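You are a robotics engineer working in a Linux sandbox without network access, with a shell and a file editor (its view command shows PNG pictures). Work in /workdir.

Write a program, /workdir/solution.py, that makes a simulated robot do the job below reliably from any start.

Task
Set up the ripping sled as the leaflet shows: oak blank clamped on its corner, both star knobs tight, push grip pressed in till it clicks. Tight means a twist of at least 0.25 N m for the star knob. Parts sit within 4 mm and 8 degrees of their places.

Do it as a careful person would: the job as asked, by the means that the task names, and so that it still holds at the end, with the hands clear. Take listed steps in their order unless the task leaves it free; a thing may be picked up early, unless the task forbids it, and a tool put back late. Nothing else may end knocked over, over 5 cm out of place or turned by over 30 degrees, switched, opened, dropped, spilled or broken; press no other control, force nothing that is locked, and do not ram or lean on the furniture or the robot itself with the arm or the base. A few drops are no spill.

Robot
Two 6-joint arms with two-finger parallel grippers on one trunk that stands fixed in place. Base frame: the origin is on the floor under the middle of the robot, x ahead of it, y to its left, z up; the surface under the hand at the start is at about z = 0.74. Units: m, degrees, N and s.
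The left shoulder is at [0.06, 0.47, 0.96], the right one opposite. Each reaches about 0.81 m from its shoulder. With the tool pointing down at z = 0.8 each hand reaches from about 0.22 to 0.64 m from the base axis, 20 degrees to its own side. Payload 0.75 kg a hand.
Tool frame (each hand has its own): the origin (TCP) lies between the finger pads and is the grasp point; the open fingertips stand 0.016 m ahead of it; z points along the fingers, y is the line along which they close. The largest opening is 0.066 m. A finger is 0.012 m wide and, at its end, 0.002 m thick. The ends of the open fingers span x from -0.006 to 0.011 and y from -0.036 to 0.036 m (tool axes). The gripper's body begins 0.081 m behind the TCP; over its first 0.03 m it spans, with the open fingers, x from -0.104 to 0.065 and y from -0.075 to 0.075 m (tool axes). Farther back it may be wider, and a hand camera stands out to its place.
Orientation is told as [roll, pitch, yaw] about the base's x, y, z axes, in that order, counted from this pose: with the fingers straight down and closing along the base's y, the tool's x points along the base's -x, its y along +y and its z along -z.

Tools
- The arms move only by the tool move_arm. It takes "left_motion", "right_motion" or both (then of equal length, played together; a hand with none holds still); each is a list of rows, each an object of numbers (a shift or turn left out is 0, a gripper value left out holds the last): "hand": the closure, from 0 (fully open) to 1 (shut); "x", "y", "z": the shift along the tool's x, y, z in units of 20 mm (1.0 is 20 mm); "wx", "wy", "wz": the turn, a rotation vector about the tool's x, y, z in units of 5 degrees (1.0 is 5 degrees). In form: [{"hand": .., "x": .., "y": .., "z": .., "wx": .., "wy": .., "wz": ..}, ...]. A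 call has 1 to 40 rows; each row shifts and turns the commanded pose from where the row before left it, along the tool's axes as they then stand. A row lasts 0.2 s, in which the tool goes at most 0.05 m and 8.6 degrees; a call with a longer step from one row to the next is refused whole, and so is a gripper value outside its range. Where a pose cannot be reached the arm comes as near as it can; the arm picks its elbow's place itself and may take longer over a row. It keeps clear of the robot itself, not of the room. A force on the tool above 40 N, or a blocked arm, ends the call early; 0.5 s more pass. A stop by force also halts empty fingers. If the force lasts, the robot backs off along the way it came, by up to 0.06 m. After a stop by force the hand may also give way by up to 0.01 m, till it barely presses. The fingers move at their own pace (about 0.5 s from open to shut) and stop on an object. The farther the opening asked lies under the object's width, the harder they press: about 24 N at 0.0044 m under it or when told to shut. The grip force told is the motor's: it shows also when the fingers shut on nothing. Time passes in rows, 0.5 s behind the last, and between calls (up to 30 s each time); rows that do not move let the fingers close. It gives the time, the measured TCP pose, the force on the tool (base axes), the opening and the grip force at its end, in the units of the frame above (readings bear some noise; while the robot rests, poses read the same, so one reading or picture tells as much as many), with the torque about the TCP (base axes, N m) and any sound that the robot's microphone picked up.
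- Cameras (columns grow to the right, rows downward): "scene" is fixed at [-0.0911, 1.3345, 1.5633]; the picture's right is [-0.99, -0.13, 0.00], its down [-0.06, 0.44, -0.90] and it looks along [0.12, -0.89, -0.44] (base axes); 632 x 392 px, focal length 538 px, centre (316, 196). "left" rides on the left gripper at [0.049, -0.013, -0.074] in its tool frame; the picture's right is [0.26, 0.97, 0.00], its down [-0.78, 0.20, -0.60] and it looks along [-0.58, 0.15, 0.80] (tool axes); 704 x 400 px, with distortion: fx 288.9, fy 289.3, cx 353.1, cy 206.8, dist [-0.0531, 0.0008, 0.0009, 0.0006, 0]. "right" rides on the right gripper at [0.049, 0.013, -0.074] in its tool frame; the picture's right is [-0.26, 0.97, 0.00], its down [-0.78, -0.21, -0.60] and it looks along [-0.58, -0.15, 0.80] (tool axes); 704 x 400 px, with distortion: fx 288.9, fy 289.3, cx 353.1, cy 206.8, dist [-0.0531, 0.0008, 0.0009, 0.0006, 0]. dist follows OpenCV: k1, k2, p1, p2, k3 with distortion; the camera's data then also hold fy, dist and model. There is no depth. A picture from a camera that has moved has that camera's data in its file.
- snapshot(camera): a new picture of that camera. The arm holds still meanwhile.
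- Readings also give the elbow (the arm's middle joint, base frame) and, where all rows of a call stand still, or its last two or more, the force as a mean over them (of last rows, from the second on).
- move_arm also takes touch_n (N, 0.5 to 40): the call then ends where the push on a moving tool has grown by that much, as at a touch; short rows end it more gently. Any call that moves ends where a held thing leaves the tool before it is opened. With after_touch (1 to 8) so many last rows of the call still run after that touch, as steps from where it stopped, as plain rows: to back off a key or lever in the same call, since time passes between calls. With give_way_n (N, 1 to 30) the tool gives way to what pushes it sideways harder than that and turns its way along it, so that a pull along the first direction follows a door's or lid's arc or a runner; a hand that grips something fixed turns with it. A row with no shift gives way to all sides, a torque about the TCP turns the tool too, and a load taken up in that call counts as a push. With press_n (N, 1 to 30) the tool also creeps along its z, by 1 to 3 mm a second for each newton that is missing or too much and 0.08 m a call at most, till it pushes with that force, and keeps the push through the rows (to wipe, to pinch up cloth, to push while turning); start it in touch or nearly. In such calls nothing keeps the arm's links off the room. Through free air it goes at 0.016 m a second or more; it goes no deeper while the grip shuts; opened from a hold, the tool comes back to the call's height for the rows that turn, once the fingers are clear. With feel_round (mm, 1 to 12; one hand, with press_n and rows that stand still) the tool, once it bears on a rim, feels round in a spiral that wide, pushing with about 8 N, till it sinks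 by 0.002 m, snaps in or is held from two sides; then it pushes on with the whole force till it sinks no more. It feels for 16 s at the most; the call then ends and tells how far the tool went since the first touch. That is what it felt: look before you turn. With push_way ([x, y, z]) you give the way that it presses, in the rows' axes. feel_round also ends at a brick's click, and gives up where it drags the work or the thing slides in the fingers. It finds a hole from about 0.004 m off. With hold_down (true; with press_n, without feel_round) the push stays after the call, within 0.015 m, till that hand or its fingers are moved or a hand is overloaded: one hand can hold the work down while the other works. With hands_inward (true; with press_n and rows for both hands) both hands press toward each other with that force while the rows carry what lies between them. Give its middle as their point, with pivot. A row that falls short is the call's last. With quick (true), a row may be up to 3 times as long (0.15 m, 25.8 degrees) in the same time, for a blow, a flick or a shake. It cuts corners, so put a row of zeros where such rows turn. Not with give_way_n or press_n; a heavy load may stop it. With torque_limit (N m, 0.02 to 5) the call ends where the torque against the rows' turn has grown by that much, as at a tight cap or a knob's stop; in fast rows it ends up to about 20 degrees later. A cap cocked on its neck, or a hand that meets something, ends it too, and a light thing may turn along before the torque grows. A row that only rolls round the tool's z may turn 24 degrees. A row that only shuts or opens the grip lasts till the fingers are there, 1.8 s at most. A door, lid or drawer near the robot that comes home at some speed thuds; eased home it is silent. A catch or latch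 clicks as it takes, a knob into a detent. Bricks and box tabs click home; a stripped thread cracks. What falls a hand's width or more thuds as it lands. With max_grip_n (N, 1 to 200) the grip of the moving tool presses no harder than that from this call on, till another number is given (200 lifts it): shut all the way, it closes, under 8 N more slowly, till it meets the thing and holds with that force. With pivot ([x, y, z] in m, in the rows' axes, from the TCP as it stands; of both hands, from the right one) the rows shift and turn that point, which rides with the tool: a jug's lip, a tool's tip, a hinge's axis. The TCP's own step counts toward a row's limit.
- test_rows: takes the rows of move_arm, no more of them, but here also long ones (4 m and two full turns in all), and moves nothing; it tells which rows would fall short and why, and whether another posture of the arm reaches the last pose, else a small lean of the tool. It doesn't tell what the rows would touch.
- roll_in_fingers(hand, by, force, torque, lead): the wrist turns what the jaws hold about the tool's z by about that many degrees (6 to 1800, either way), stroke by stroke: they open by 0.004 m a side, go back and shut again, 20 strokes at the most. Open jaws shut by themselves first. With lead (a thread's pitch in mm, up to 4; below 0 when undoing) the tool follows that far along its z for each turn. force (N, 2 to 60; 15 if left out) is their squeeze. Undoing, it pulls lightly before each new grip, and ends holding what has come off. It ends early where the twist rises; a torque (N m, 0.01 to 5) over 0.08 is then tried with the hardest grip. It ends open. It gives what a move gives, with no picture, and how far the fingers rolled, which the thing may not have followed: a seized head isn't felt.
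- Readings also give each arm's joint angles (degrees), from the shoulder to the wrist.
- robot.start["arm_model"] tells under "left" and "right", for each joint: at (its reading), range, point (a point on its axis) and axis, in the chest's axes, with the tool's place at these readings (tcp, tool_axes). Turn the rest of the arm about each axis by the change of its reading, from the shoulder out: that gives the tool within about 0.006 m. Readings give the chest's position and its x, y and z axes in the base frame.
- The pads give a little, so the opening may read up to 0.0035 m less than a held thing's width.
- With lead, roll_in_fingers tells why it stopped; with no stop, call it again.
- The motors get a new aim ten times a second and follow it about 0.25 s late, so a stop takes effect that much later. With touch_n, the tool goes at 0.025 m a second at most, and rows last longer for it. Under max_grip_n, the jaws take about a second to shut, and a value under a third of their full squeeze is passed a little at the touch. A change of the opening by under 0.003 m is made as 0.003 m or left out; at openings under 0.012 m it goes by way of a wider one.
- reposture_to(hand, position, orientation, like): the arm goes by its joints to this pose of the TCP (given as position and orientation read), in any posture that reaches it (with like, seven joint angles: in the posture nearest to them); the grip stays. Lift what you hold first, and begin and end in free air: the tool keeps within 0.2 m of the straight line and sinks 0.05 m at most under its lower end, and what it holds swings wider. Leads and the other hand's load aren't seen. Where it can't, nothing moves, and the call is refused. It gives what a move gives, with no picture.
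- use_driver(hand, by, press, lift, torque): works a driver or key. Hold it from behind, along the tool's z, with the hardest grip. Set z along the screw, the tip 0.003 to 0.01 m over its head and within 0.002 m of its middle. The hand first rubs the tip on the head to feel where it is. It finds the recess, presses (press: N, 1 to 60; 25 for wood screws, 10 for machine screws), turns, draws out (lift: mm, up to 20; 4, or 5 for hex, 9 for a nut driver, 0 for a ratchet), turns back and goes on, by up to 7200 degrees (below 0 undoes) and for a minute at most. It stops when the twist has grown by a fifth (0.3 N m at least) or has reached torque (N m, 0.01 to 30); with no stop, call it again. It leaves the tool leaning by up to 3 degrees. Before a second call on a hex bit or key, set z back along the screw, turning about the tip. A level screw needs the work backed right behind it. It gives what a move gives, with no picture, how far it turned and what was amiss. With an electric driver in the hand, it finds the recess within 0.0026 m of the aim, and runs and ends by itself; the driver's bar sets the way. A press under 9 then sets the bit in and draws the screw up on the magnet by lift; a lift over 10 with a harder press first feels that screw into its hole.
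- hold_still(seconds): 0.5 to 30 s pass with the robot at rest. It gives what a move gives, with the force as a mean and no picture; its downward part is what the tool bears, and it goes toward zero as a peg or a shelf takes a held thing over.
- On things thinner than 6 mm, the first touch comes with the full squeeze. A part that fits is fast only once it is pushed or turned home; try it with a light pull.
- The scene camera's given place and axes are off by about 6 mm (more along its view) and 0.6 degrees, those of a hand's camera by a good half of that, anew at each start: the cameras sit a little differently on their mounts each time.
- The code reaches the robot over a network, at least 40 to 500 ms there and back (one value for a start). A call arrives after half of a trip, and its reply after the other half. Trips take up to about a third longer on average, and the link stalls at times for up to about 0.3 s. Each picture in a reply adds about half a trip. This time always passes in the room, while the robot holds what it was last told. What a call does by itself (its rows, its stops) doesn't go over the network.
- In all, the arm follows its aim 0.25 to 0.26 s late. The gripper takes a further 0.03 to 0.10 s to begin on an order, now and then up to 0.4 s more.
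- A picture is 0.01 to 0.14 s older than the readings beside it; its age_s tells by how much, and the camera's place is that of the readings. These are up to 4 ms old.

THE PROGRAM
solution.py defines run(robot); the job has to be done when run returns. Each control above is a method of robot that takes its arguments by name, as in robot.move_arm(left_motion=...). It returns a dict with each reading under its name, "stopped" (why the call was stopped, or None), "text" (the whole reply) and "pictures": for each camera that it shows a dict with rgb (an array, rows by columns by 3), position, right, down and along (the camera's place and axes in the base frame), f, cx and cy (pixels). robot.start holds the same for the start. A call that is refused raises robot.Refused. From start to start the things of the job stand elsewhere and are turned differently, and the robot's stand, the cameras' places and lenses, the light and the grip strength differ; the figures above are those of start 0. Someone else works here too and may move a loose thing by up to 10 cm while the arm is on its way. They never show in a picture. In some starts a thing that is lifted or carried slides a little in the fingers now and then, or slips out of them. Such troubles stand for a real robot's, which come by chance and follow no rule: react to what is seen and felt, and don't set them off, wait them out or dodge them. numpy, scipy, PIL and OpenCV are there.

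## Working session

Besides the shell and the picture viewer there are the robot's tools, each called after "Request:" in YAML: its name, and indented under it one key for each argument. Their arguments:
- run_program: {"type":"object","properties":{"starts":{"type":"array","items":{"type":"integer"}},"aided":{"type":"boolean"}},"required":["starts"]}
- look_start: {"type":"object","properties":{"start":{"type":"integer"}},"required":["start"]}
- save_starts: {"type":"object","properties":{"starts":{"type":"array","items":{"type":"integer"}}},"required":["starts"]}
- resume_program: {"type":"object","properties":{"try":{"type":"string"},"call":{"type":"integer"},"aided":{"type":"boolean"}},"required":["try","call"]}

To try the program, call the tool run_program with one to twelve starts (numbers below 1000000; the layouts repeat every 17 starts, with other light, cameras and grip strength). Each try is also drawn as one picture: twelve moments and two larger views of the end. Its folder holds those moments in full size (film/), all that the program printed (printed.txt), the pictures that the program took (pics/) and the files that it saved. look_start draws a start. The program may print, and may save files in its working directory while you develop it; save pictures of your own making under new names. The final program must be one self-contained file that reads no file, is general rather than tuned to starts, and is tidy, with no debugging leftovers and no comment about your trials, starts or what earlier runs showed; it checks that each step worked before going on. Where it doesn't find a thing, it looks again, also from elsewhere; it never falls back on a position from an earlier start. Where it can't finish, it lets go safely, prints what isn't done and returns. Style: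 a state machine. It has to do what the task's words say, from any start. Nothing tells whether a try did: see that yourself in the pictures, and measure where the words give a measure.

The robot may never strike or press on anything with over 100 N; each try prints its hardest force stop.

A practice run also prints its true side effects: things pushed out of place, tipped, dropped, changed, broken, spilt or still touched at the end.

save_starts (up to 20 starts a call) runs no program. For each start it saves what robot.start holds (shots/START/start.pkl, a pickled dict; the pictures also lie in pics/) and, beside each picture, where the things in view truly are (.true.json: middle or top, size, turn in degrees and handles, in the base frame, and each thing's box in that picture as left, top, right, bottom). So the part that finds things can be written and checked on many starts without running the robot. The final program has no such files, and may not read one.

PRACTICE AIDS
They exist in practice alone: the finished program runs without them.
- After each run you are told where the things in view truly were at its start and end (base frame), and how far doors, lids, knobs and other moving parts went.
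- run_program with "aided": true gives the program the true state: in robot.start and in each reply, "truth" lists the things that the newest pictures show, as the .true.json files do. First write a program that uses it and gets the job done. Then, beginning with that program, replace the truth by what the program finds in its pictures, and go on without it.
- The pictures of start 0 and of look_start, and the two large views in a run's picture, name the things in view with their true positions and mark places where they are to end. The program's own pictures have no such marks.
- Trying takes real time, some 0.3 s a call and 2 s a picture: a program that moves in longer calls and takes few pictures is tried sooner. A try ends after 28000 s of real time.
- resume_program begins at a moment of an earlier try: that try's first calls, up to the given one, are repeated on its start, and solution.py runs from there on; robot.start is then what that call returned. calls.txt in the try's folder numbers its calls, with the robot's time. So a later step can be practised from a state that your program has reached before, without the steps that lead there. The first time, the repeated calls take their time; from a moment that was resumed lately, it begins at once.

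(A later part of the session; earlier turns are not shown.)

```bash
cd /workdir && cat src/j_rig.py
```

```text
from i_plan import *


# ---------------------------------------------------------------- the robot at the table

TABLE = 0.74
LOOK = unit([0, -0.42, 1])
# Views for the left arm: the spot from a middle, the camera's distance, and the tool's swing, tilt and roll.
SLED_VIEWS = [(0, 0, 0.3, 0, 0, 0), (0, 0, 0.24, 30, 15, -60), (0, 0, 0.24, -30, 15, 60), (0, 0, 0.22, 0, 35, 0),
              (0, 0, 0.27, 0, 10, 100)]
TABLE_VIEWS = [(-0.18, 0.04, 0.32, 0, 0, -45), (-0.22, 0.2, 0.32, 0, -20, -20), (-0.17, 0.33, 0.32, 0, -10, 10),
               (0, 0.3, 0.32, 0, 0, 60), (0.02, 0.36, 0.32, 0, 25, 0), (0.18, 0.36, 0.32, 0, 15, 0),
               (0.18, 0.2, 0.32, 30, 15, -30), (0.17, 0, 0.32, 0, 20, -30)]
CLOSE_VIEWS = [(0, 0, 0.18, 0, 15, -60), (0, 0, 0.18, 0, 15, 50)]
NEAR_VIEWS = [(0, 0, 0.3, 0, 0, -70), (0, 0, 0.27, 0, 10, 0), (0, 0, 0.3, 0, 0, 70)]


class Lost(Trouble):
    """A thing that isn't where it was thought to be."""

    def __init__(self, thing):
        super().__init__(f"the {thing.kind.name} isn't where it was")
        self.thing = thing


def upright(turn):
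    """The tool's turn with its tilt taken out."""
    axis = np.cross(turn[:, 2], -UP)
    return rot(unit(axis) * math.atan2(norm(axis), -turn[2, 2])) @ turn


class Rig:
    """Both arms and what they know of the table: how they get about, and how they look at things."""

    def __init__(self, robot):
        self.link = Link(robot)
        self.arms = self.link.arms
        self.table, self.gauge, self.sled, self.things = TABLE, None, None, []
        self.clutter = np.full(Space.X.shape, 0.18, np.float32)
        self.bare = np.zeros(Space.X.shape, bool)
        self.remap()

    # ------------------------------------------------------------ getting about

    def chart(self, but=(), extra=()):
        standing = [thing for thing in self.things if thing.carrier not in self.arms and thing not in but]
        return Space(self.table, self.clutter, self.bare, bodies(standing) + list(extra))

    def remap(self, *but):
        self.space = self.chart(but)

    def other(self, arm):
        return self.arms[1 - self.arms.index(arm)]

    def load(self, arm):
        return next((thing for thing in self.things if thing.carrier is arm), None)

    def hull(self, arm):
        """Points all over the gripper and what it holds."""
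        load = self.load(arm)
        return np.vstack([BODY_SKIN, *on_fingers(FINGER_SKIN, arm.width if load else OPEN)]
                         + ([apply(load.local, load.kind.cloud[::5])] if load else []))

    def travel(self, arm, goal, width=None):
        """Goes to these joint readings, over all that stands in the way."""
        points, ways = self.hull(arm), []
        if width is not None:
            arm.hand = 1 - width / OPEN
        for lifts in sorted(itertools.product((0, 4, 8, 14, 22), repeat=2), key=sum):
            corners = [arm.q] + [q - [0, lift * DEG, 0, 0, 0, 0] for q, lift in zip((arm.q, goal), lifts) if lift] + [goal]
            poses = arm.pose(np.vstack([np.linspace(a, b, 3 + int(np.abs(a - b).max() / 0.04))
                                        for a, b in zip(corners, corners[1:])]))
            height = (poses[:, 2, :3] @ points.T).min(1) + poses[:, 2, 3] - self.table
            clear = np.minimum(self.space.clear(poses, points), height - 0.06)
            along = np.r_[0, np.cumsum(np.linalg.norm(np.diff(poses[:, :3] @ [0.08, 0, 0, 1], axis=0), axis=1))]
            need = np.minimum(np.minimum(clear[0] + 0.3 * along, clear[-1] + 0.3 * (along[-1] - along)), 0.03)
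            ways.append(((clear - need).min() - sum(lifts) * 0.05 * MM, corners))
            if (clear - need).min() > -3 * MM:
                break
        if max(way[0] for way in ways) < -6 * MM: say("   tight travel", max(way[0] for way in ways) / MM)  #dev
        arm.move(*max(ways, key=lambda way: way[0])[1][1:])

    def park(self, arm):
        goal = arm.joints(frame(rot_z(-0.3 * arm.sign) @ DOWN, arm.shoulder + [0.27, 0.02 * arm.sign, 0.09]))[0]
        if np.abs(goal - arm.q).max() > 0.12:
            self.travel(arm, goal)

    def use(self, arm):
        """Readies one arm for work, and gets the other out of its way."""
        self.remap()
        self.park(self.other(arm))
        arm.sync()

    def vantage(self, arm, point, distance, turn):
        """Joint readings at which the camera looks at a point from about so far, the tool turned about like this."""
        options = np.array(list(itertools.product(range(-40, 41, 10), range(-30, 51, 10), (1, 1.2, 1.45, 1.75))))
        outward = rot_z(heading(point - arm.shoulder))
        poses = np.tile(np.eye(4), (len(options), 1, 1))
        poses[:, :3, :3] = outward @ spin(1, -options[:, 1] * DEG) @ outward.T @ spin(2, options[:, 0] * DEG) @ turn
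        ahead = arm.seat[:3, 3] + distance * options[:, 2:] * (arm.seat[:3, :3] @ LOOK)
        poses[:, :3, 3] = point - (poses[:, :3, :3] @ ahead[..., None])[..., 0]
        q, spare = arm.joints(poses)
        fine = (spare > 0.01) & (arm.room(q) > 8 * DEG) & (self.space.clear(poses, self.hull(arm)) > 0.018)
        cost = (((options - [0, 0, 1]) / [20, 10, 0.12]) ** 2).sum(1)
        return q[fine][cost[fine].argmin()] if fine.any() else None

    # ------------------------------------------------------------ looking

    def look(self, arm):
        picture = self.link.call("snapshot", camera=arm.side)["pictures"][arm.side]
        LOG["pics"].append(dict(n=LOG["count"], side=arm.side, q=arm.q, w=arm.width, cam=arm.camera(), seat=arm.seat, tool=arm.pose(), truth=self.link.reply.get("truth"), tag="", items=[], things=[(t.kind.name, t.pose) for t in self.things], jpg=cv2.imencode(".jpg", np.asarray(picture["rgb"])[..., ::-1], [cv2.IMWRITE_JPEG_QUALITY, 96, cv2.IMWRITE_JPEG_SAMPLING_FACTOR, cv2.IMWRITE_JPEG_SAMPLING_FACTOR_444])[1], meta={k: v for k, v in picture.items() if k != "rgb"}))  #dev
        return Sight(arm, picture).mask()

    def tour(self, arm, middle, views, spin_by=0):
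        """Takes these views round a point, as far as the arm can."""
        sights, side = [], -arm.sign
        for x, y, distance, swing, tilt, roll in views:
            point = middle + [x, side * y, 0]
            turn = rot_z(heading(point - arm.shoulder) + side * swing * DEG) @ rot_y(-tilt * DEG) @ DOWN
            q = self.vantage(arm, point, distance, turn @ rot_z(side * (roll + spin_by) * DEG))
            if q is not None:
                self.travel(arm, q, None if self.load(arm) else OPEN)
                sights.append(self.look(arm))
        return sights

    def view(self, arm, thing, turn):
        """Pictures of a resting thing from close by: of its middle, or of both ends of a long one."""
        sights, half = [], thing.kind.cloud[:, 1].max() * thing.pose[:3, 1] * 0.8
        for point in [thing.middle + half, thing.middle - half] if thing.kind is BLANK else [thing.middle]:
            q = self.vantage(arm, point, 0.165, upright(turn))
            if q is not None:
                self.travel(arm, q, OPEN)
                sights.insert(0, self.look(arm))
        sights = sights or self.tour(arm, thing.middle, NEAR_VIEWS[1:2])
        if not sights:
            raise Trouble(f"there is no way to look at the {thing.kind.name}")
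        return sights

    def assembly(self):
        """The sled and the parts that sit snugly in it, as one shape."""
        shape = Shape()
        shape.join(SLED.shape, np.eye(4), 1)
        for thing in self.things:
            if thing.snug:
                shape.join(thing.kind.shape, thing.local, 3)
        return shape

    def lock(self, sight, reach):
        """The sled's match in a picture, within so many millimetres of its place; None if it isn't plain to see."""
        cov, shape, pose = 4 * self.gauge.doubt(sight), self.assembly(), self.sled.pose
        others = bodies([thing for thing in self.things if not thing.snug], self.sled)
        others.append((GRIPPER, self.other(sight.arm).pose()))
        match = fit([(sight.view, sight.camera, others)], shape, pose, cov, (5, 3, 2, 1.2, 0.8, 0.8))
        if reach and match.count > 20 and (match.score < 0.64 or cov[3, 3] > DEG ** 2):
            wide = roam(sight, shape, pose, cov + spread(5, 5, 0, 0, 0, 3), others, reach)
            say("   roamed", match.score, "->", wide.score, wide.count, gap(pose, wide.pose) / U6)  #dev
            match = wide if wide.merit > max(match.merit + 0.04, 0.56) and wide.count > 80 else match
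        say("   sled", match.score, match.count, gap(pose, match.pose) / U6)  #dev
        return match if match.merit > 0.54 else None

    def fix(self, sight, reach=0):
        """Corrects the sled's place and the arm's errors by a picture; gives the sled's pose as that one shows it."""
        self.gauge.loosen(0.5 * MM, 0.2 * DEG)
        match = self.lock(sight, reach)
        if match is None:
            return None
        shown("fix", (SLED, match.pose))  #dev
        moved = gap(self.sled.pose, match.pose)
        if norm(moved[:2]) > 3 * MM or abs(moved[5]) > DEG:
            self.gauge.loosen(norm(moved[:2]), abs(moved[5]))
        seen = inv(sight.camera) @ match.pose
        self.gauge.learn([(sight.arm, sight.q, seen, match.info)])
        return sight.camera @ seen

    def regain(self, arm):
        """Finds the sled again from farther off."""
        for view in NEAR_VIEWS:
            for sight in self.tour(arm, self.sled.pose[:3, 3], [view]):
                if self.fix(sight, 42) is not None:
                    return self.remap()
                match = find_sled(sight, self.assembly(), self.table, spread(20, 20, 1, 0.3, 0.3, 8))
                if match.score > 0.58 and match.count > 150:
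                    self.gauge.move(match.pose)
                    self.fix(sight)
                    return self.remap()
        raise Trouble("the sled isn't to be seen")

    def locate(self, thing, sights):
        """Sets a resting thing's pose by pictures from close by, the newest first."""
        kind, others, widths = thing.kind, bodies(self.things, thing), (6, 4, 2, 1.2, 0.8)
        square = squared(kind, thing.pose, self.table)
        prior = thing.pose if square is None else square
        shifts = np.array([shift(x, y) for x in np.arange(-9, 10, 3) * MM for y in np.arange(-9, 10, 3) * MM])
        scores = scan(sights[0].view, kind.shape, inv(sights[0].camera) @ prior, inv(prior) @ shifts @ prior, 9)
        starts, match = [prior] + peaks(scores, shifts @ prior, 2, 4 * MM), NO_MATCH
        if square is not None:
            match = best(lay_over(kind, start, resting(kind, start, 3, 4, 0.5, 0.2), sights, others, widths) for start in starts)
        if kind.leans or match.score < 0.66:
            askew = best(lay_over(kind, start, resting(kind, start, 3, 4, 3, 6), sights, others, widths)
                         for start in starts + [thing.pose])
            say("   askew", match.score, askew.score, gap(prior, askew.pose) / U6)  #dev
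            match = askew if askew.merit > match.merit + 0.04 else match
        say("   locate", kind.name, match.score, match.count, gap(prior, match.pose) / U6)  #dev
        shown("locate", (kind, match.pose))  #dev
        if match.merit < 0.45:
            raise Lost(thing)
        thing.place(match.pose, thing.carrier)

    def behold(self, thing, sight):
        """Sets a held thing's pose in the fingers by a picture."""
        kind, others, prior = thing.kind, bodies(self.things, thing), thing.pose
        pad = inv(thing.local) @ shift(*PAD)
        cov = adjoint(pad) @ spread(1.2, 0.6, 1.2, 2, 5, 2) @ adjoint(pad).T
        slides = np.array([pad @ frame(rot_y(a * DEG), mm(x, 0, z)) @ inv(pad)
                           for a in range(-36, 37, 6) for x in range(-12, 13, 3) for z in range(-9, 13, 3)])
        scores = scan(sight.view, kind.shape, inv(sight.camera) @ prior, slides, 11, 100)
        stayed, *slid = [lay_over(kind, prior @ slide, cov, [sight], others, (6, 4, 2, 1.2, 0.8, 0.8))
                         for slide in [np.eye(4)] + peaks(scores, slides, 3, 4 * MM)]
        match = best([stayed] + [match for match in slid if match.score > max(stayed.score + 0.1, 0.58)
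                                 and match.evidence > stayed.evidence + 10])
        say("   behold" if match is stayed else "   SLID", kind.name, match.score, match.count, gap(prior @ pad, match.pose @ pad) / U6, [round(m.score, 2) for m in [stayed] + slid])  #dev
        shown("behold", (kind, match.pose))  #dev
        if match.merit > 0.42:
            thing.place(match.pose, thing.carrier)

    def witness(self, thing, goal):
        """Sets a long held thing's pose by the other hand's picture of its end and the sled, which it hides from its own."""
        holder, arm, reach = thing.carrier, self.other(thing.carrier), thing.kind.cloud[:, 1].max()
        end = min(apply(goal, [(0, reach, 0), (0, -reach, 0)]), key=lambda point: norm(point - arm.shoulder))
        hand = [(GRIPPER, holder.pose())]
        self.space = self.chart(extra=hand + [(thing.kind.shape, thing.pose)])
        arm.sync()
        for sight in self.tour(arm, end, [(0, 0, 0.18, 0, 0, -45)]):
            sled = self.fix(sight, 21)
            if sled is None:
                self.regain(arm)
                break
            match = best(lay_over(thing.kind, thing.pose @ shift(y=y), spread(2, 3, 2, 1.5, 2, 1.5), [sight],
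                                  bodies(self.things, thing) + hand, (6, 4, 2, 1.2, 0.8, 0.8)) for y in mm(0, -5, 5, -10, 10))
            say("   witness", match.score, match.count, gap(thing.pose, match.pose) / U6, "z", (match.pose - thing.pose)[:3, 3] / MM)  #dev
            shown("witness", (thing.kind, match.pose))  #dev
            if match.merit > 0.5:
                thing.place(self.sled.pose @ inv(sled) @ match.pose, holder)
        self.remap()

    def observe(self, thing, seated):
        """Looks at a held part and its seat, which is given in the sled's frame; gives the seat as the hand will find it."""
        sight, sled = self.look(thing.carrier), None
        self.behold(thing, sight)
        if thing.kind is BLANK:
            self.witness(thing, self.sled.pose @ seated)
        else:
            sled = self.fix(sight, 9)
        return (self.sled.pose if sled is None else sled) @ seated

    def is_seated(self, arm, thing, seated):
        """Looks at a part that was let go in its seat, which is given in the sled's frame, and notes where it truly is."""
        self.use(arm)
        kind, sights = thing.kind, self.view(arm, thing, arm.pose()[:3, :3])
        if self.fix(sights[0], 21) is None:
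            self.regain(arm)
        for again in (False, True):
            sights = sights + self.tour(arm, thing.middle, CLOSE_VIEWS) if again else sights
            goal, others = self.sled.pose @ seated, bodies(self.things, thing)
            snug = lay_over(kind, goal, resting(kind, goal, 0.7, 2, 0.3, 0.5), sights, others, (3, 2, 1.2, 0.8))
            free = best(lay_over(kind, start, spread(2, 2, 2, 4, 4, 4), sights, others, (6, 4, 2, 1.2, 0.8))
                        for start in (goal, thing.pose, shift(z=8 * MM) @ goal))
            say("   SEATED?", kind.name, snug.score, snug.count, gap(goal, snug.pose) / U6, "free", free.score, gap(goal, free.pose) / U6)  #dev
            shown("seated", (kind, (snug if snug.merit > free.merit - 0.1 else free).pose))  #dev
            for match in (snug, free):
                off = gap(goal, match.pose)
                if match.merit > max(0.42, free.merit - 0.1) and norm(off[:3]) < 3.2 * MM and norm(off[3:]) < 7 * DEG:
                    thing.place(match.pose, self.gauge, kind in (VEE, STOP, GRIP, POST, BLANK))
                    return True
            if free.merit > (0.45 if again else max(0.58, snug.merit + 0.22)):
                thing.place(free.pose)
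                return False
        raise Lost(thing)

    # ------------------------------------------------------------ looking round

    def overview(self, arm):
        """A picture that shows the sled, and the sled's pose in it."""
        for x, y in ((0.48, 0), (0.45, 0.15), (0.45, -0.15), (0.6, 0), (0.35, 0)):
            for sight in self.tour(arm, np.array([x, y, self.table]), [(0, 0, 0.39, 0, 0, -45)]):
                match = find_sled(sight, SLED.shape, self.table, spread(20, 20, 15, 4, 4, 8))
                if match.score > 0.66 and match.count > 250:
                    return sight, match.pose
        raise Trouble("the sled isn't to be seen")

    def calibrate(self):
        """Finds the sled, and from views of it, how far the arms and their cameras are from their readings."""
        sightings, taken = [], []
        for arm in self.arms:
            self.use(arm)
            first, pose = self.overview(arm)
            if arm is self.arms[0]:
                level = frame(rot_z(heading(pose[:3, 0])), [*pose[:2, 3], self.table]) @ SLED.rests[0]
                self.gauge = Gauge(self.arms, level)
                self.sled = Thing(SLED, level, self.gauge)
                self.things = [self.sled]
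                self.clutter[np.hypot(Space.X - level[0, 3], Space.Y - level[1, 3]) < 0.33] = 0.1
                self.remap()
            sights = [first] + self.tour(arm, self.sled.pose[:3, 3], SLED_VIEWS)
            arm.seat, score = find_mount([sight.unmask().view for sight in sights[:3]], arm.width, arm.seat)
            say("mount", arm.side, score)  #dev
            count = 0
            for sight in sights:
                match = self.lock(sight.mask(), 42)
                if match and match.score > 0.68 and match.count > 60:
                    sightings.append((arm, sight.q, inv(sight.camera) @ match.pose, match.info))
                    self.gauge.learn(sightings, afresh=True)
                    count += 1
            if count < 3 or score < 0.55:
                raise Trouble(f"the {arm.side} camera couldn't be set by the sled")
            taken += sights + self.tour(arm, self.sled.pose[:3, 3], TABLE_VIEWS)
        for sight in taken:
            match = self.lock(sight, 0) if all(sight.q is not q for _, q, _, _ in sightings) else None
            if match and match.score > 0.72 and match.count > 150:
                sightings.append((sight.arm, sight.q, inv(sight.camera) @ match.pose, match.info))
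        self.gauge.learn(sightings, afresh=True)
        self.gauge.anchor()
        self.table = (self.sled.pose @ inv(SLED.rests[0]))[2, 3]
        say("errors", [arm.errors[5:11] / DEG for arm in self.arms], "sled", self.sled.pose[:3, 3] / MM)  #dev
        return taken

    def lacking(self, kind):
        return kind.count - sum(thing.kind is kind for thing in self.things)

    def take_stock(self, sights):
        """Adds the things that these pictures show on the table and that aren't known yet."""
        for kind in KINDS:
            for ways in (kind.rests[:2 if kind is WASHER else 1], kind.rests[1:]):
                if self.lacking(kind):
                    seeds = seeds_for(kind, ways, sights, self.table, self.things, self.lacking(kind))
                    self.add(find(kind, seeds, sights, self.things, self.lacking(kind)))

    def add(self, found):
        self.things += found
        self.clutter[footprints(found, self.table, 0.015)] = 0

    def map_table(self, sights):
        """Notes what else stands on the table, and the bare table among the kit."""
        heights, bare = carve(sights, self.table, self.things)
        self.clutter = heights * ~(footprints(self.things, self.table, 0.012) & (heights < 0.03))
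        among = np.zeros(heights.shape, np.uint8)
        corners = np.argwhere(footprints(self.things, self.table, 0.008))[:, ::-1].astype(np.int32)
        cv2.fillConvexPoly(among, cv2.convexHull(corners), 1)
        self.bare = (bare | footprints(self.things[1:], self.table, 0.012)) & (cv2.dilate(among, np.ones((13, 13))) > 0)
        self.remap()

    def comb(self, kind, spot, sights):
        """Looks by its outline alone for a thing of this kind round a spot, on the table and on the sled."""
        seeds = []
        for x, y in itertools.product(np.arange(-1, 2) if kind is not WASHER else np.arange(-2, 3), repeat=2):
            at = np.r_[spot[:2] + 0.05 * np.array([x, y]), self.table]
            inside = (np.abs(apply(inv(self.sled.pose), at)[:2]) - mm(65, 150)).max()
            seeds += [(way, shift(*at[:2], self.table + floor), 24 * MM) for way in kind.rests[:1 if kind is WASHER else 4]
                      for floor in [0] * int(inside > -0.025) + [21 * MM] * int(inside < 0.025)]
        self.add(find(kind, seeds, sights, self.things, 1, 0.54))

    def seek(self, kind, spot, rounds):
        """Looks for a missing thing round the spot where it was last, and then all over the table."""
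        sights, middle = [], self.sled.pose[:3, 3] if spot is None else np.r_[spot[:2], self.table]
        near, far = sorted(self.arms, key=lambda arm: norm(arm.shoulder - middle))
        for arm, point, views in ((near, middle, NEAR_VIEWS), (far, middle, NEAR_VIEWS[1:2]),
                                  (near, self.sled.pose[:3, 3], TABLE_VIEWS), (far, self.sled.pose[:3, 3], TABLE_VIEWS)):
            self.use(arm)
            sights += self.tour(arm, point, views, (0, 35, -35)[rounds % 3])
            count = self.lacking(kind)
            self.take_stock(sights)
            if self.lacking(kind) == count and point is middle:
                self.comb(kind, middle, sights)
            if self.lacking(kind) < count:
                return True
        return False
```

```bash
cd /workdir && cat src/k_hands.py
```

```text
from j_rig import *


# ---------------------------------------------------------------- handling

TIGHT = 0.25


class Hands(Rig):
    """The motions that the job is made of."""

    def opening(self, hold, tool, most):
        """The widest opening, up to so much over the part's width, at which the hand can come and go."""
        poses = np.array([shift(*hold.way_out(tool) * way) @ tool for way in mm(0, 10, 22, 35)])
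        widths = np.minimum(hold.width + np.arange(most, SLACK - MM, -4 * MM), OPEN)
        return max(widths, key=lambda width: min(self.space.gripper(poses, width).min(), 4 * MM))

    def approach(self, thing, hold, tool, sights=None):
        """Brings the open fingers to just short of a part, by a last look if there are earlier ones."""
        arm, around = hold.arm, self.chart([thing])
        whole, self.space = self.space, around
        width, out = self.opening(hold, tool, 24 * MM), hold.way_out(tool)
        above = max((apply(thing.pose, thing.kind.cloud) - apply(tool, PAD)) @ UP) if out[2] == 1 else 0.02
        self.space = whole
        self.travel(arm, arm.joints(shift(*out * (above + 0.022)) @ tool)[0], width)
        arm.glide(shift(*out * 0.018) @ tool)
        self.space = around
        if sights:
            self.locate(thing, [self.look(arm)] + sights)
            tool = thing.pose @ hold.grasp
        arm.glide(shift(*out * MM) @ tool, 0.006)
        return tool

    def take(self, thing, hold, insist):
        """Takes a thing up; tells False, with nothing touched, if the hold doesn't suit the way it turns out to lie."""
        arm, planned = hold.arm, thing.pose @ hold.grasp
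        self.use(arm)
        sights = self.view(arm, thing, planned[:3, :3])
        self.locate(thing, sights)
        tool = thing.pose @ hold.grasp
        before, now = strain(hold, self.chart([thing]), np.array([planned, tool]), Planner.LIFT)
        if now > before + 2 and not insist:
            return False
        tool = self.approach(thing, hold, tool, sights)
        arm.settle(tool, PAD, MM, 1.3 * MM)
        if thing.kind is WASHER and apply(thing.pose, WASHER.cloud)[:, 2].max() < self.table + 5 * MM:
            arm.bear(2, PAD)
        self.grasp(thing, hold)
        thing.place(self.in_fingers(thing, hold), arm)
        hold.width = hold.least
        arm.glide(shift(z=Planner.LIFT) @ arm.pose())
        self.check_grip(thing, hold)
        return True

    def grasp(self, thing, hold):
        arm = hold.arm
        arm.grip(0)
        say("   grip", arm.width / MM, "of", hold.least / MM, "tool moved", gap(thing.pose @ hold.grasp, arm.pose()) / U6)  #dev
        if not hold.least - 4.5 * MM < arm.width < hold.width + 4 * MM:
            self.withdraw(hold)
            raise Trouble(f"the fingers missed the {thing.kind.name}")

    def in_fingers(self, thing, hold):
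        """A thing's pose once the fingers have squared it up between them."""
        pad = hold.arm.pose() @ shift(*PAD)
        off = gap(pad, thing.pose @ hold.grasp @ shift(*PAD)) * [1, 0, 1, 0, 1, 0]
        return pad @ nudge(off) @ inv(hold.shut @ shift(*PAD))

    def check_grip(self, thing, hold):
        if hold.arm.width < max(hold.width - 12 * MM, 4 * MM):
            raise Lost(thing)

    def release(self, hold):
        hold.arm.sync()
        hold.arm.grip(self.opening(hold, hold.arm.pose(), 12 * MM))

    def withdraw(self, hold):
        """Opens the fingers and takes them off the part."""
        self.release(hold)
        tool = hold.arm.pose()
        hold.arm.glide(shift(*hold.way_out(tool) * 0.035) @ tool, 0.01)
        self.remap()

    def hover(self, thing, hold, pose):
        """Brings a held part high over a pose, and looks how it sits in the fingers."""
        arm = hold.arm
        q, spare = arm.joints(np.array([shift(z=z) @ pose @ inv(thing.local) for z in mm(55, 40, 20)]))
        self.travel(arm, q[np.argmax(np.r_[spare[:-1] > 6 * MM, True])])
        self.check_grip(thing, hold)
        sight = self.look(arm)
        self.behold(thing, sight)
        return sight

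    def lower(self, thing, goal, floor):
        """Lowers a held part, steering it gently, till it is so high over its goal or bears on something; gives its height."""
        arm, aim = thing.carrier, apply(goal, thing.kind.middle)
        while thing.middle[2] > aim[2] + floor:
            before, askew = thing.middle, rotvec(goal[:3, :3] @ thing.pose[:3, :3].T)
            aside = unit((aim - before)[:2]) * np.clip(norm((aim - before)[:2]) - 0.7 * MM, 0, 1.2 * MM)
            turn = frame(rot(unit(askew) * np.clip(norm(askew) - 0.7 * DEG, 0, DEG)))
            down = min(4 * MM, before[2] - aim[2] - floor + 2 * MM)
            arm.follow([shift(*before + [*aside, -down]) @ turn @ shift(*-before) @ arm.pose()], 0.003)
            if thing.middle[2] > before[2] - MM:
                arm.bear(4, thing.local[:3, 3])
            say("      lower", (thing.middle - aim) / MM, gap(goal, thing.pose)[3:] / DEG, arm.slack() / DEG)  #dev
            if thing.middle[2] > before[2] - MM:
                break
        return thing.middle[2] - aim[2]

    def set_down(self, thing, hold, target):
        """Puts a held thing on the table."""
        arm = hold.arm
        arm.glide(shift(z=6 * MM) @ target @ inv(thing.local), 0.008)
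        arm.settle(shift(z=4 * MM) @ target @ inv(thing.local), PAD, 2 * MM, 3 * MM, 3)
        height = self.lower(thing, target, -3 * MM)
        say("   set down", gap(target, thing.pose) / U6)  #dev
        if height > 5 * MM:
            self.bare[footprints([thing], self.table, 0.01)] = False
            raise Trouble("the spot on the table isn't free")
        thing.place(shift(*(thing.middle - apply(target, thing.kind.middle))[:2]) @ target)
        self.withdraw(hold)

    def enter(self, thing, hold, seat, seated, aside):
        """Lines a held part up over its seat, which is given in the sled's frame, and starts it in; gives that in the room."""
        arm, goal, over = hold.arm, self.sled.pose @ seated, shift(*aside, seat.depth + 7 * MM)
        for _ in range(3):
            arm.glide(over @ goal @ inv(thing.local), 0.008)
            self.check_grip(thing, hold)
            goal = self.observe(thing, seated)
            if norm(gap(over @ goal, thing.pose) / [1, 1, 2, 12, 12, 12]) < 6 * MM:
                break
        mouth = shift(*aside, seat.depth) @ goal
        arm.settle(mouth @ inv(thing.local), thing.local[:3, 3], 0.4 * MM, 1.5 * MM, 9, 3 * MM)
        arm.drop(thing.pose[2, 3] - mouth[2, 3] + 1.5 * MM)
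        say("   entered", (thing.pose - mouth)[:3, 3] / MM)  #dev
        return shift(*aside) @ goal

    def insert(self, thing, hold, seat, seated, aside):
        """Puts a held part into its seat; tells whether it went far enough in to be let go."""
        arm, enough = hold.arm, min(seat.depth - 3.5 * MM, 6 * MM)
        goal = self.enter(thing, hold, seat, seated, aside)
        if self.lower(thing, goal, seat.ease - MM) > enough and thing.kind not in (WASHER, BLANK):
            arm.feel(8, 3)
            self.gauge.loosen(3 * MM, DEG)
            say("   felt", (thing.middle - apply(goal, thing.kind.middle)) / MM)  #dev
            self.lower(thing, shift(*(thing.pose - goal)[:2, 3]) @ goal, seat.ease - MM)
        self.check_grip(thing, hold)
        goal = self.observe(thing, seated)
        off = thing.middle - apply(goal, thing.kind.middle)
        say("   IN" if off[2] < enough else "   NOT IN", off / MM, gap(goal, thing.pose)[3:] / DEG)  #dev
        if thing.kind is BLANK and off[2] < enough:
            arm.settle(goal @ inv(thing.local), thing.local[:3, 3], 1.2 * MM, 2 * MM, 4)
        self.park(self.other(arm))
        return off[2] < enough

    def start_thread(self, thing, hold, seat, seated, aside):
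        """Sets a held knob on its stud and turns it with a light push; tells whether the thread has caught it."""
        arm, point = hold.arm, apply(thing.local, mm(0, 0, 18))
        goal = self.enter(thing, hold, seat, seated, aside)
        self.lower(thing, goal, seat.depth)
        arm.bear(3, point)
        say("   bears", (thing.pose - goal)[:3, 3] / MM)  #dev
        seat.turned = self.orbit(arm, point, 60 * DEG, 0.01, 3)
        say("   threaded", (thing.pose - goal)[:3, 3] / MM)  #dev
        if arm.is_held(point):
            return True
        self.orbit(arm, point, -seat.turned - 8 * DEG, 0.01)
        return False

    def push_home(self, thing, seat):
        """Presses on the top of a seated part with the shut fingertips till it clicks; tells whether it did."""
        self.remap(thing)
        top, pushes = apply(self.sled.pose @ seat.pose, [0, 0, thing.kind.cloud[:, 2].max()]), []
        tips = mm((-1.3, 0, 16), (8.4, 0, 16))
        for arm, yaw, tilt in itertools.product(self.arms, circle(12), np.arange(-48, 49, 6) * DEG):
            turn = rot_z(heading(top - arm.shoulder) + yaw) @ rot_y(tilt) @ DOWN
            point = tips[(tips @ turn[2]).argmin()] if tilt else tips.mean(0)
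            hold = Hold(arm, thing.kind, inv(thing.pose) @ frame(turn, top - turn @ point), 0.0, 0)
            hold.cost = strain(hold, self.space, thing.pose @ hold.grasp, 0.04) + 2 * abs(math.sin(yaw))
            pushes.append((hold, point))
        hold, point = min(pushes, key=lambda push: push[0].cost)
        if hold.cost == np.inf:
            raise Trouble(f"no hand can press on the {thing.kind.name}")
        arm = hold.arm
        self.use(arm)
        self.locate(thing, self.view(arm, thing, (thing.pose @ hold.grasp)[:3, :3]))
        tool = thing.pose @ hold.grasp
        self.travel(arm, arm.joints(shift(z=0.025) @ tool)[0], 0.0)
        arm.glide(shift(z=4 * MM) @ tool, 0.006)
        arm.settle(shift(z=3 * MM) @ tool, point, 0.8 * MM, 2 * MM)
        arm.glide(shift(z=-MM) @ tool, 0.003)
        self.link.heard = ""
        for force in (4, 8, 13, 18, 24, 30, 34):
            arm.bear(force, point)
            off = apply(arm.pose(), point) - apply(tool, point)
            say("   push", force, off / MM, np.array(arm.readings["wrist_force"]))  #dev
            if self.link.heard or norm(off[:2]) > 7 * MM:
                break
        clicked = bool(self.link.heard)
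        arm.sync()
        arm.glide(shift(z=0.03) @ arm.pose())
        self.gauge.loosen(2 * MM, DEG)
        return clicked

    def orbit(self, arm, point, angle, pace, force=0, **options):
        """Turns the hand clockwise round the upright through a point of it; gives how far it went before any stop."""
        done = 0.0
        while abs(angle - done) > 3 * DEG:
            step = float(np.clip(angle - done, -65 * DEG, 65 * DEG))
            start, axis = arm.pose(), shift(*apply(arm.pose(), point))
            poses = [axis @ frame(rot_z(-a)) @ inv(axis) @ start for a in np.linspace(0, step, 8)[1:]]
            stopped = arm.follow(poses, pace, force, **options)
            went = -rotvec(arm.pose()[:3, :3] @ start[:3, :3].T)[2]
            say("      orbit", went / DEG, (apply(arm.pose(), point) - axis[:3, 3]) / MM, arm.slack() / DEG, "twist", self.twist(arm, point), stopped and self.link.reply["stopped"][:90])  #dev
            done += went
            if stopped or abs(went) < abs(step) / 2 or self.twist(arm, point) > 1.3 * TIGHT:
                break
        return done

    def twist(self, arm, point):
        """The torque against a clockwise turn round the upright through a point of the tool."""
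        lever = arm.pose()[:3, :3] @ point
        return float(arm.readings["ft_torque"][2] - np.cross(lever, arm.readings["wrist_force"])[2])

    def spot_knob(self, thing, sights, rise):
        """Sets the place of a knob on its stud by pictures, given how sure its height is; tells whether it is there."""
        pose = thing.pose
        starts = [pose @ frame(rot_z(a)) for a in np.arange(0, 60, 15) * DEG]
        match = best(lay_over(KNOB, start, resting(KNOB, start, 2, 10, rise, 0.5), sights, bodies(self.things, thing),
                              (6, 4, 2, 1.2, 0.8)) for start in starts)
        say("   knob", match.score, match.count, gap(pose, match.pose)[:3] / MM)  #dev
        shown("knob", (KNOB, match.pose))  #dev
        if match.merit > 0.42:
            thing.place(frame(pose[:3, :3], match.pose[:3, 3]), self.gauge)
        return match.merit > 0.42

    def regrip(self, thing, hold, seated):
        """Takes a knob on its stud anew, which is given in the sled's frame; gives the knob's axis as a point of the tool."""
        arm, pose = hold.arm, self.sled.pose @ seated
        pose[:2, 3] = thing.pose[:2, 3]
        tool, axis = pose @ hold.grasp, shift(*pose[:3, 3])
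        thing.place(pose, self.gauge)
        back = rotvec(tool[:3, :3] @ arm.pose()[:3, :3].T)[2] % (2 * math.pi)
        off = gap(axis @ frame(rot_z(back)) @ inv(axis) @ arm.pose(), tool)
        near = norm(off[:3]) < 6 * MM and norm(off[3:]) < 6 * DEG and back < 270 * DEG
        if near:
            arm.follow([axis @ frame(rot_z(a - back)) @ inv(axis) @ tool for a in np.linspace(0, back, 25)[1:]], 0.03)
        if not near or not self.spot_knob(thing, [self.look(arm)], 0.8):
            self.leave()
            self.use(arm)
            sights = self.view(arm, thing, tool[:3, :3])
            if self.fix(sights[0], 21) is None:
                self.regain(arm)
            thing.place(self.sled.pose @ seated, self.gauge)
            if not (self.spot_knob(thing, sights, 0.8) or self.spot_knob(thing, self.tour(arm, thing.middle, CLOSE_VIEWS), 3)):
                raise Lost(thing)
            self.approach(thing, hold, thing.pose @ hold.grasp)
            self.spot_knob(thing, [self.look(arm)], 0.8)
        arm.settle(thing.pose @ hold.grasp, PAD, MM, 1.5 * MM, 4)
        self.grasp(thing, hold)
        return apply(inv(arm.pose()), apply(self.in_fingers(thing, hold), mm(0, 0, 18)))

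    def tighten(self, arm, point):
        """Turns a knob on by small steps, bearing down so that the sled stays; gives how far, and the most twist held."""
        arm.bear(8, point)
        turned, twists, held = 0.0, [0.0], 0.0
        while len(twists) < 15 and held < 2 * TIGHT:
            turned += self.orbit(arm, point, 3.5 * DEG, 0.005, 8)
            twists.append(self.twist(arm, point))
            held = max(held, min(twists[-2:]))
        return turned, held

    def leave(self):
        """Lifts both hands clear of whatever they are close to."""
        self.remap()
        for arm in self.arms:
            if self.space.gripper(arm.pose(), arm.width) < 12 * MM:
                arm.glide(shift(z=0.035) @ arm.pose(), 0.01)
```

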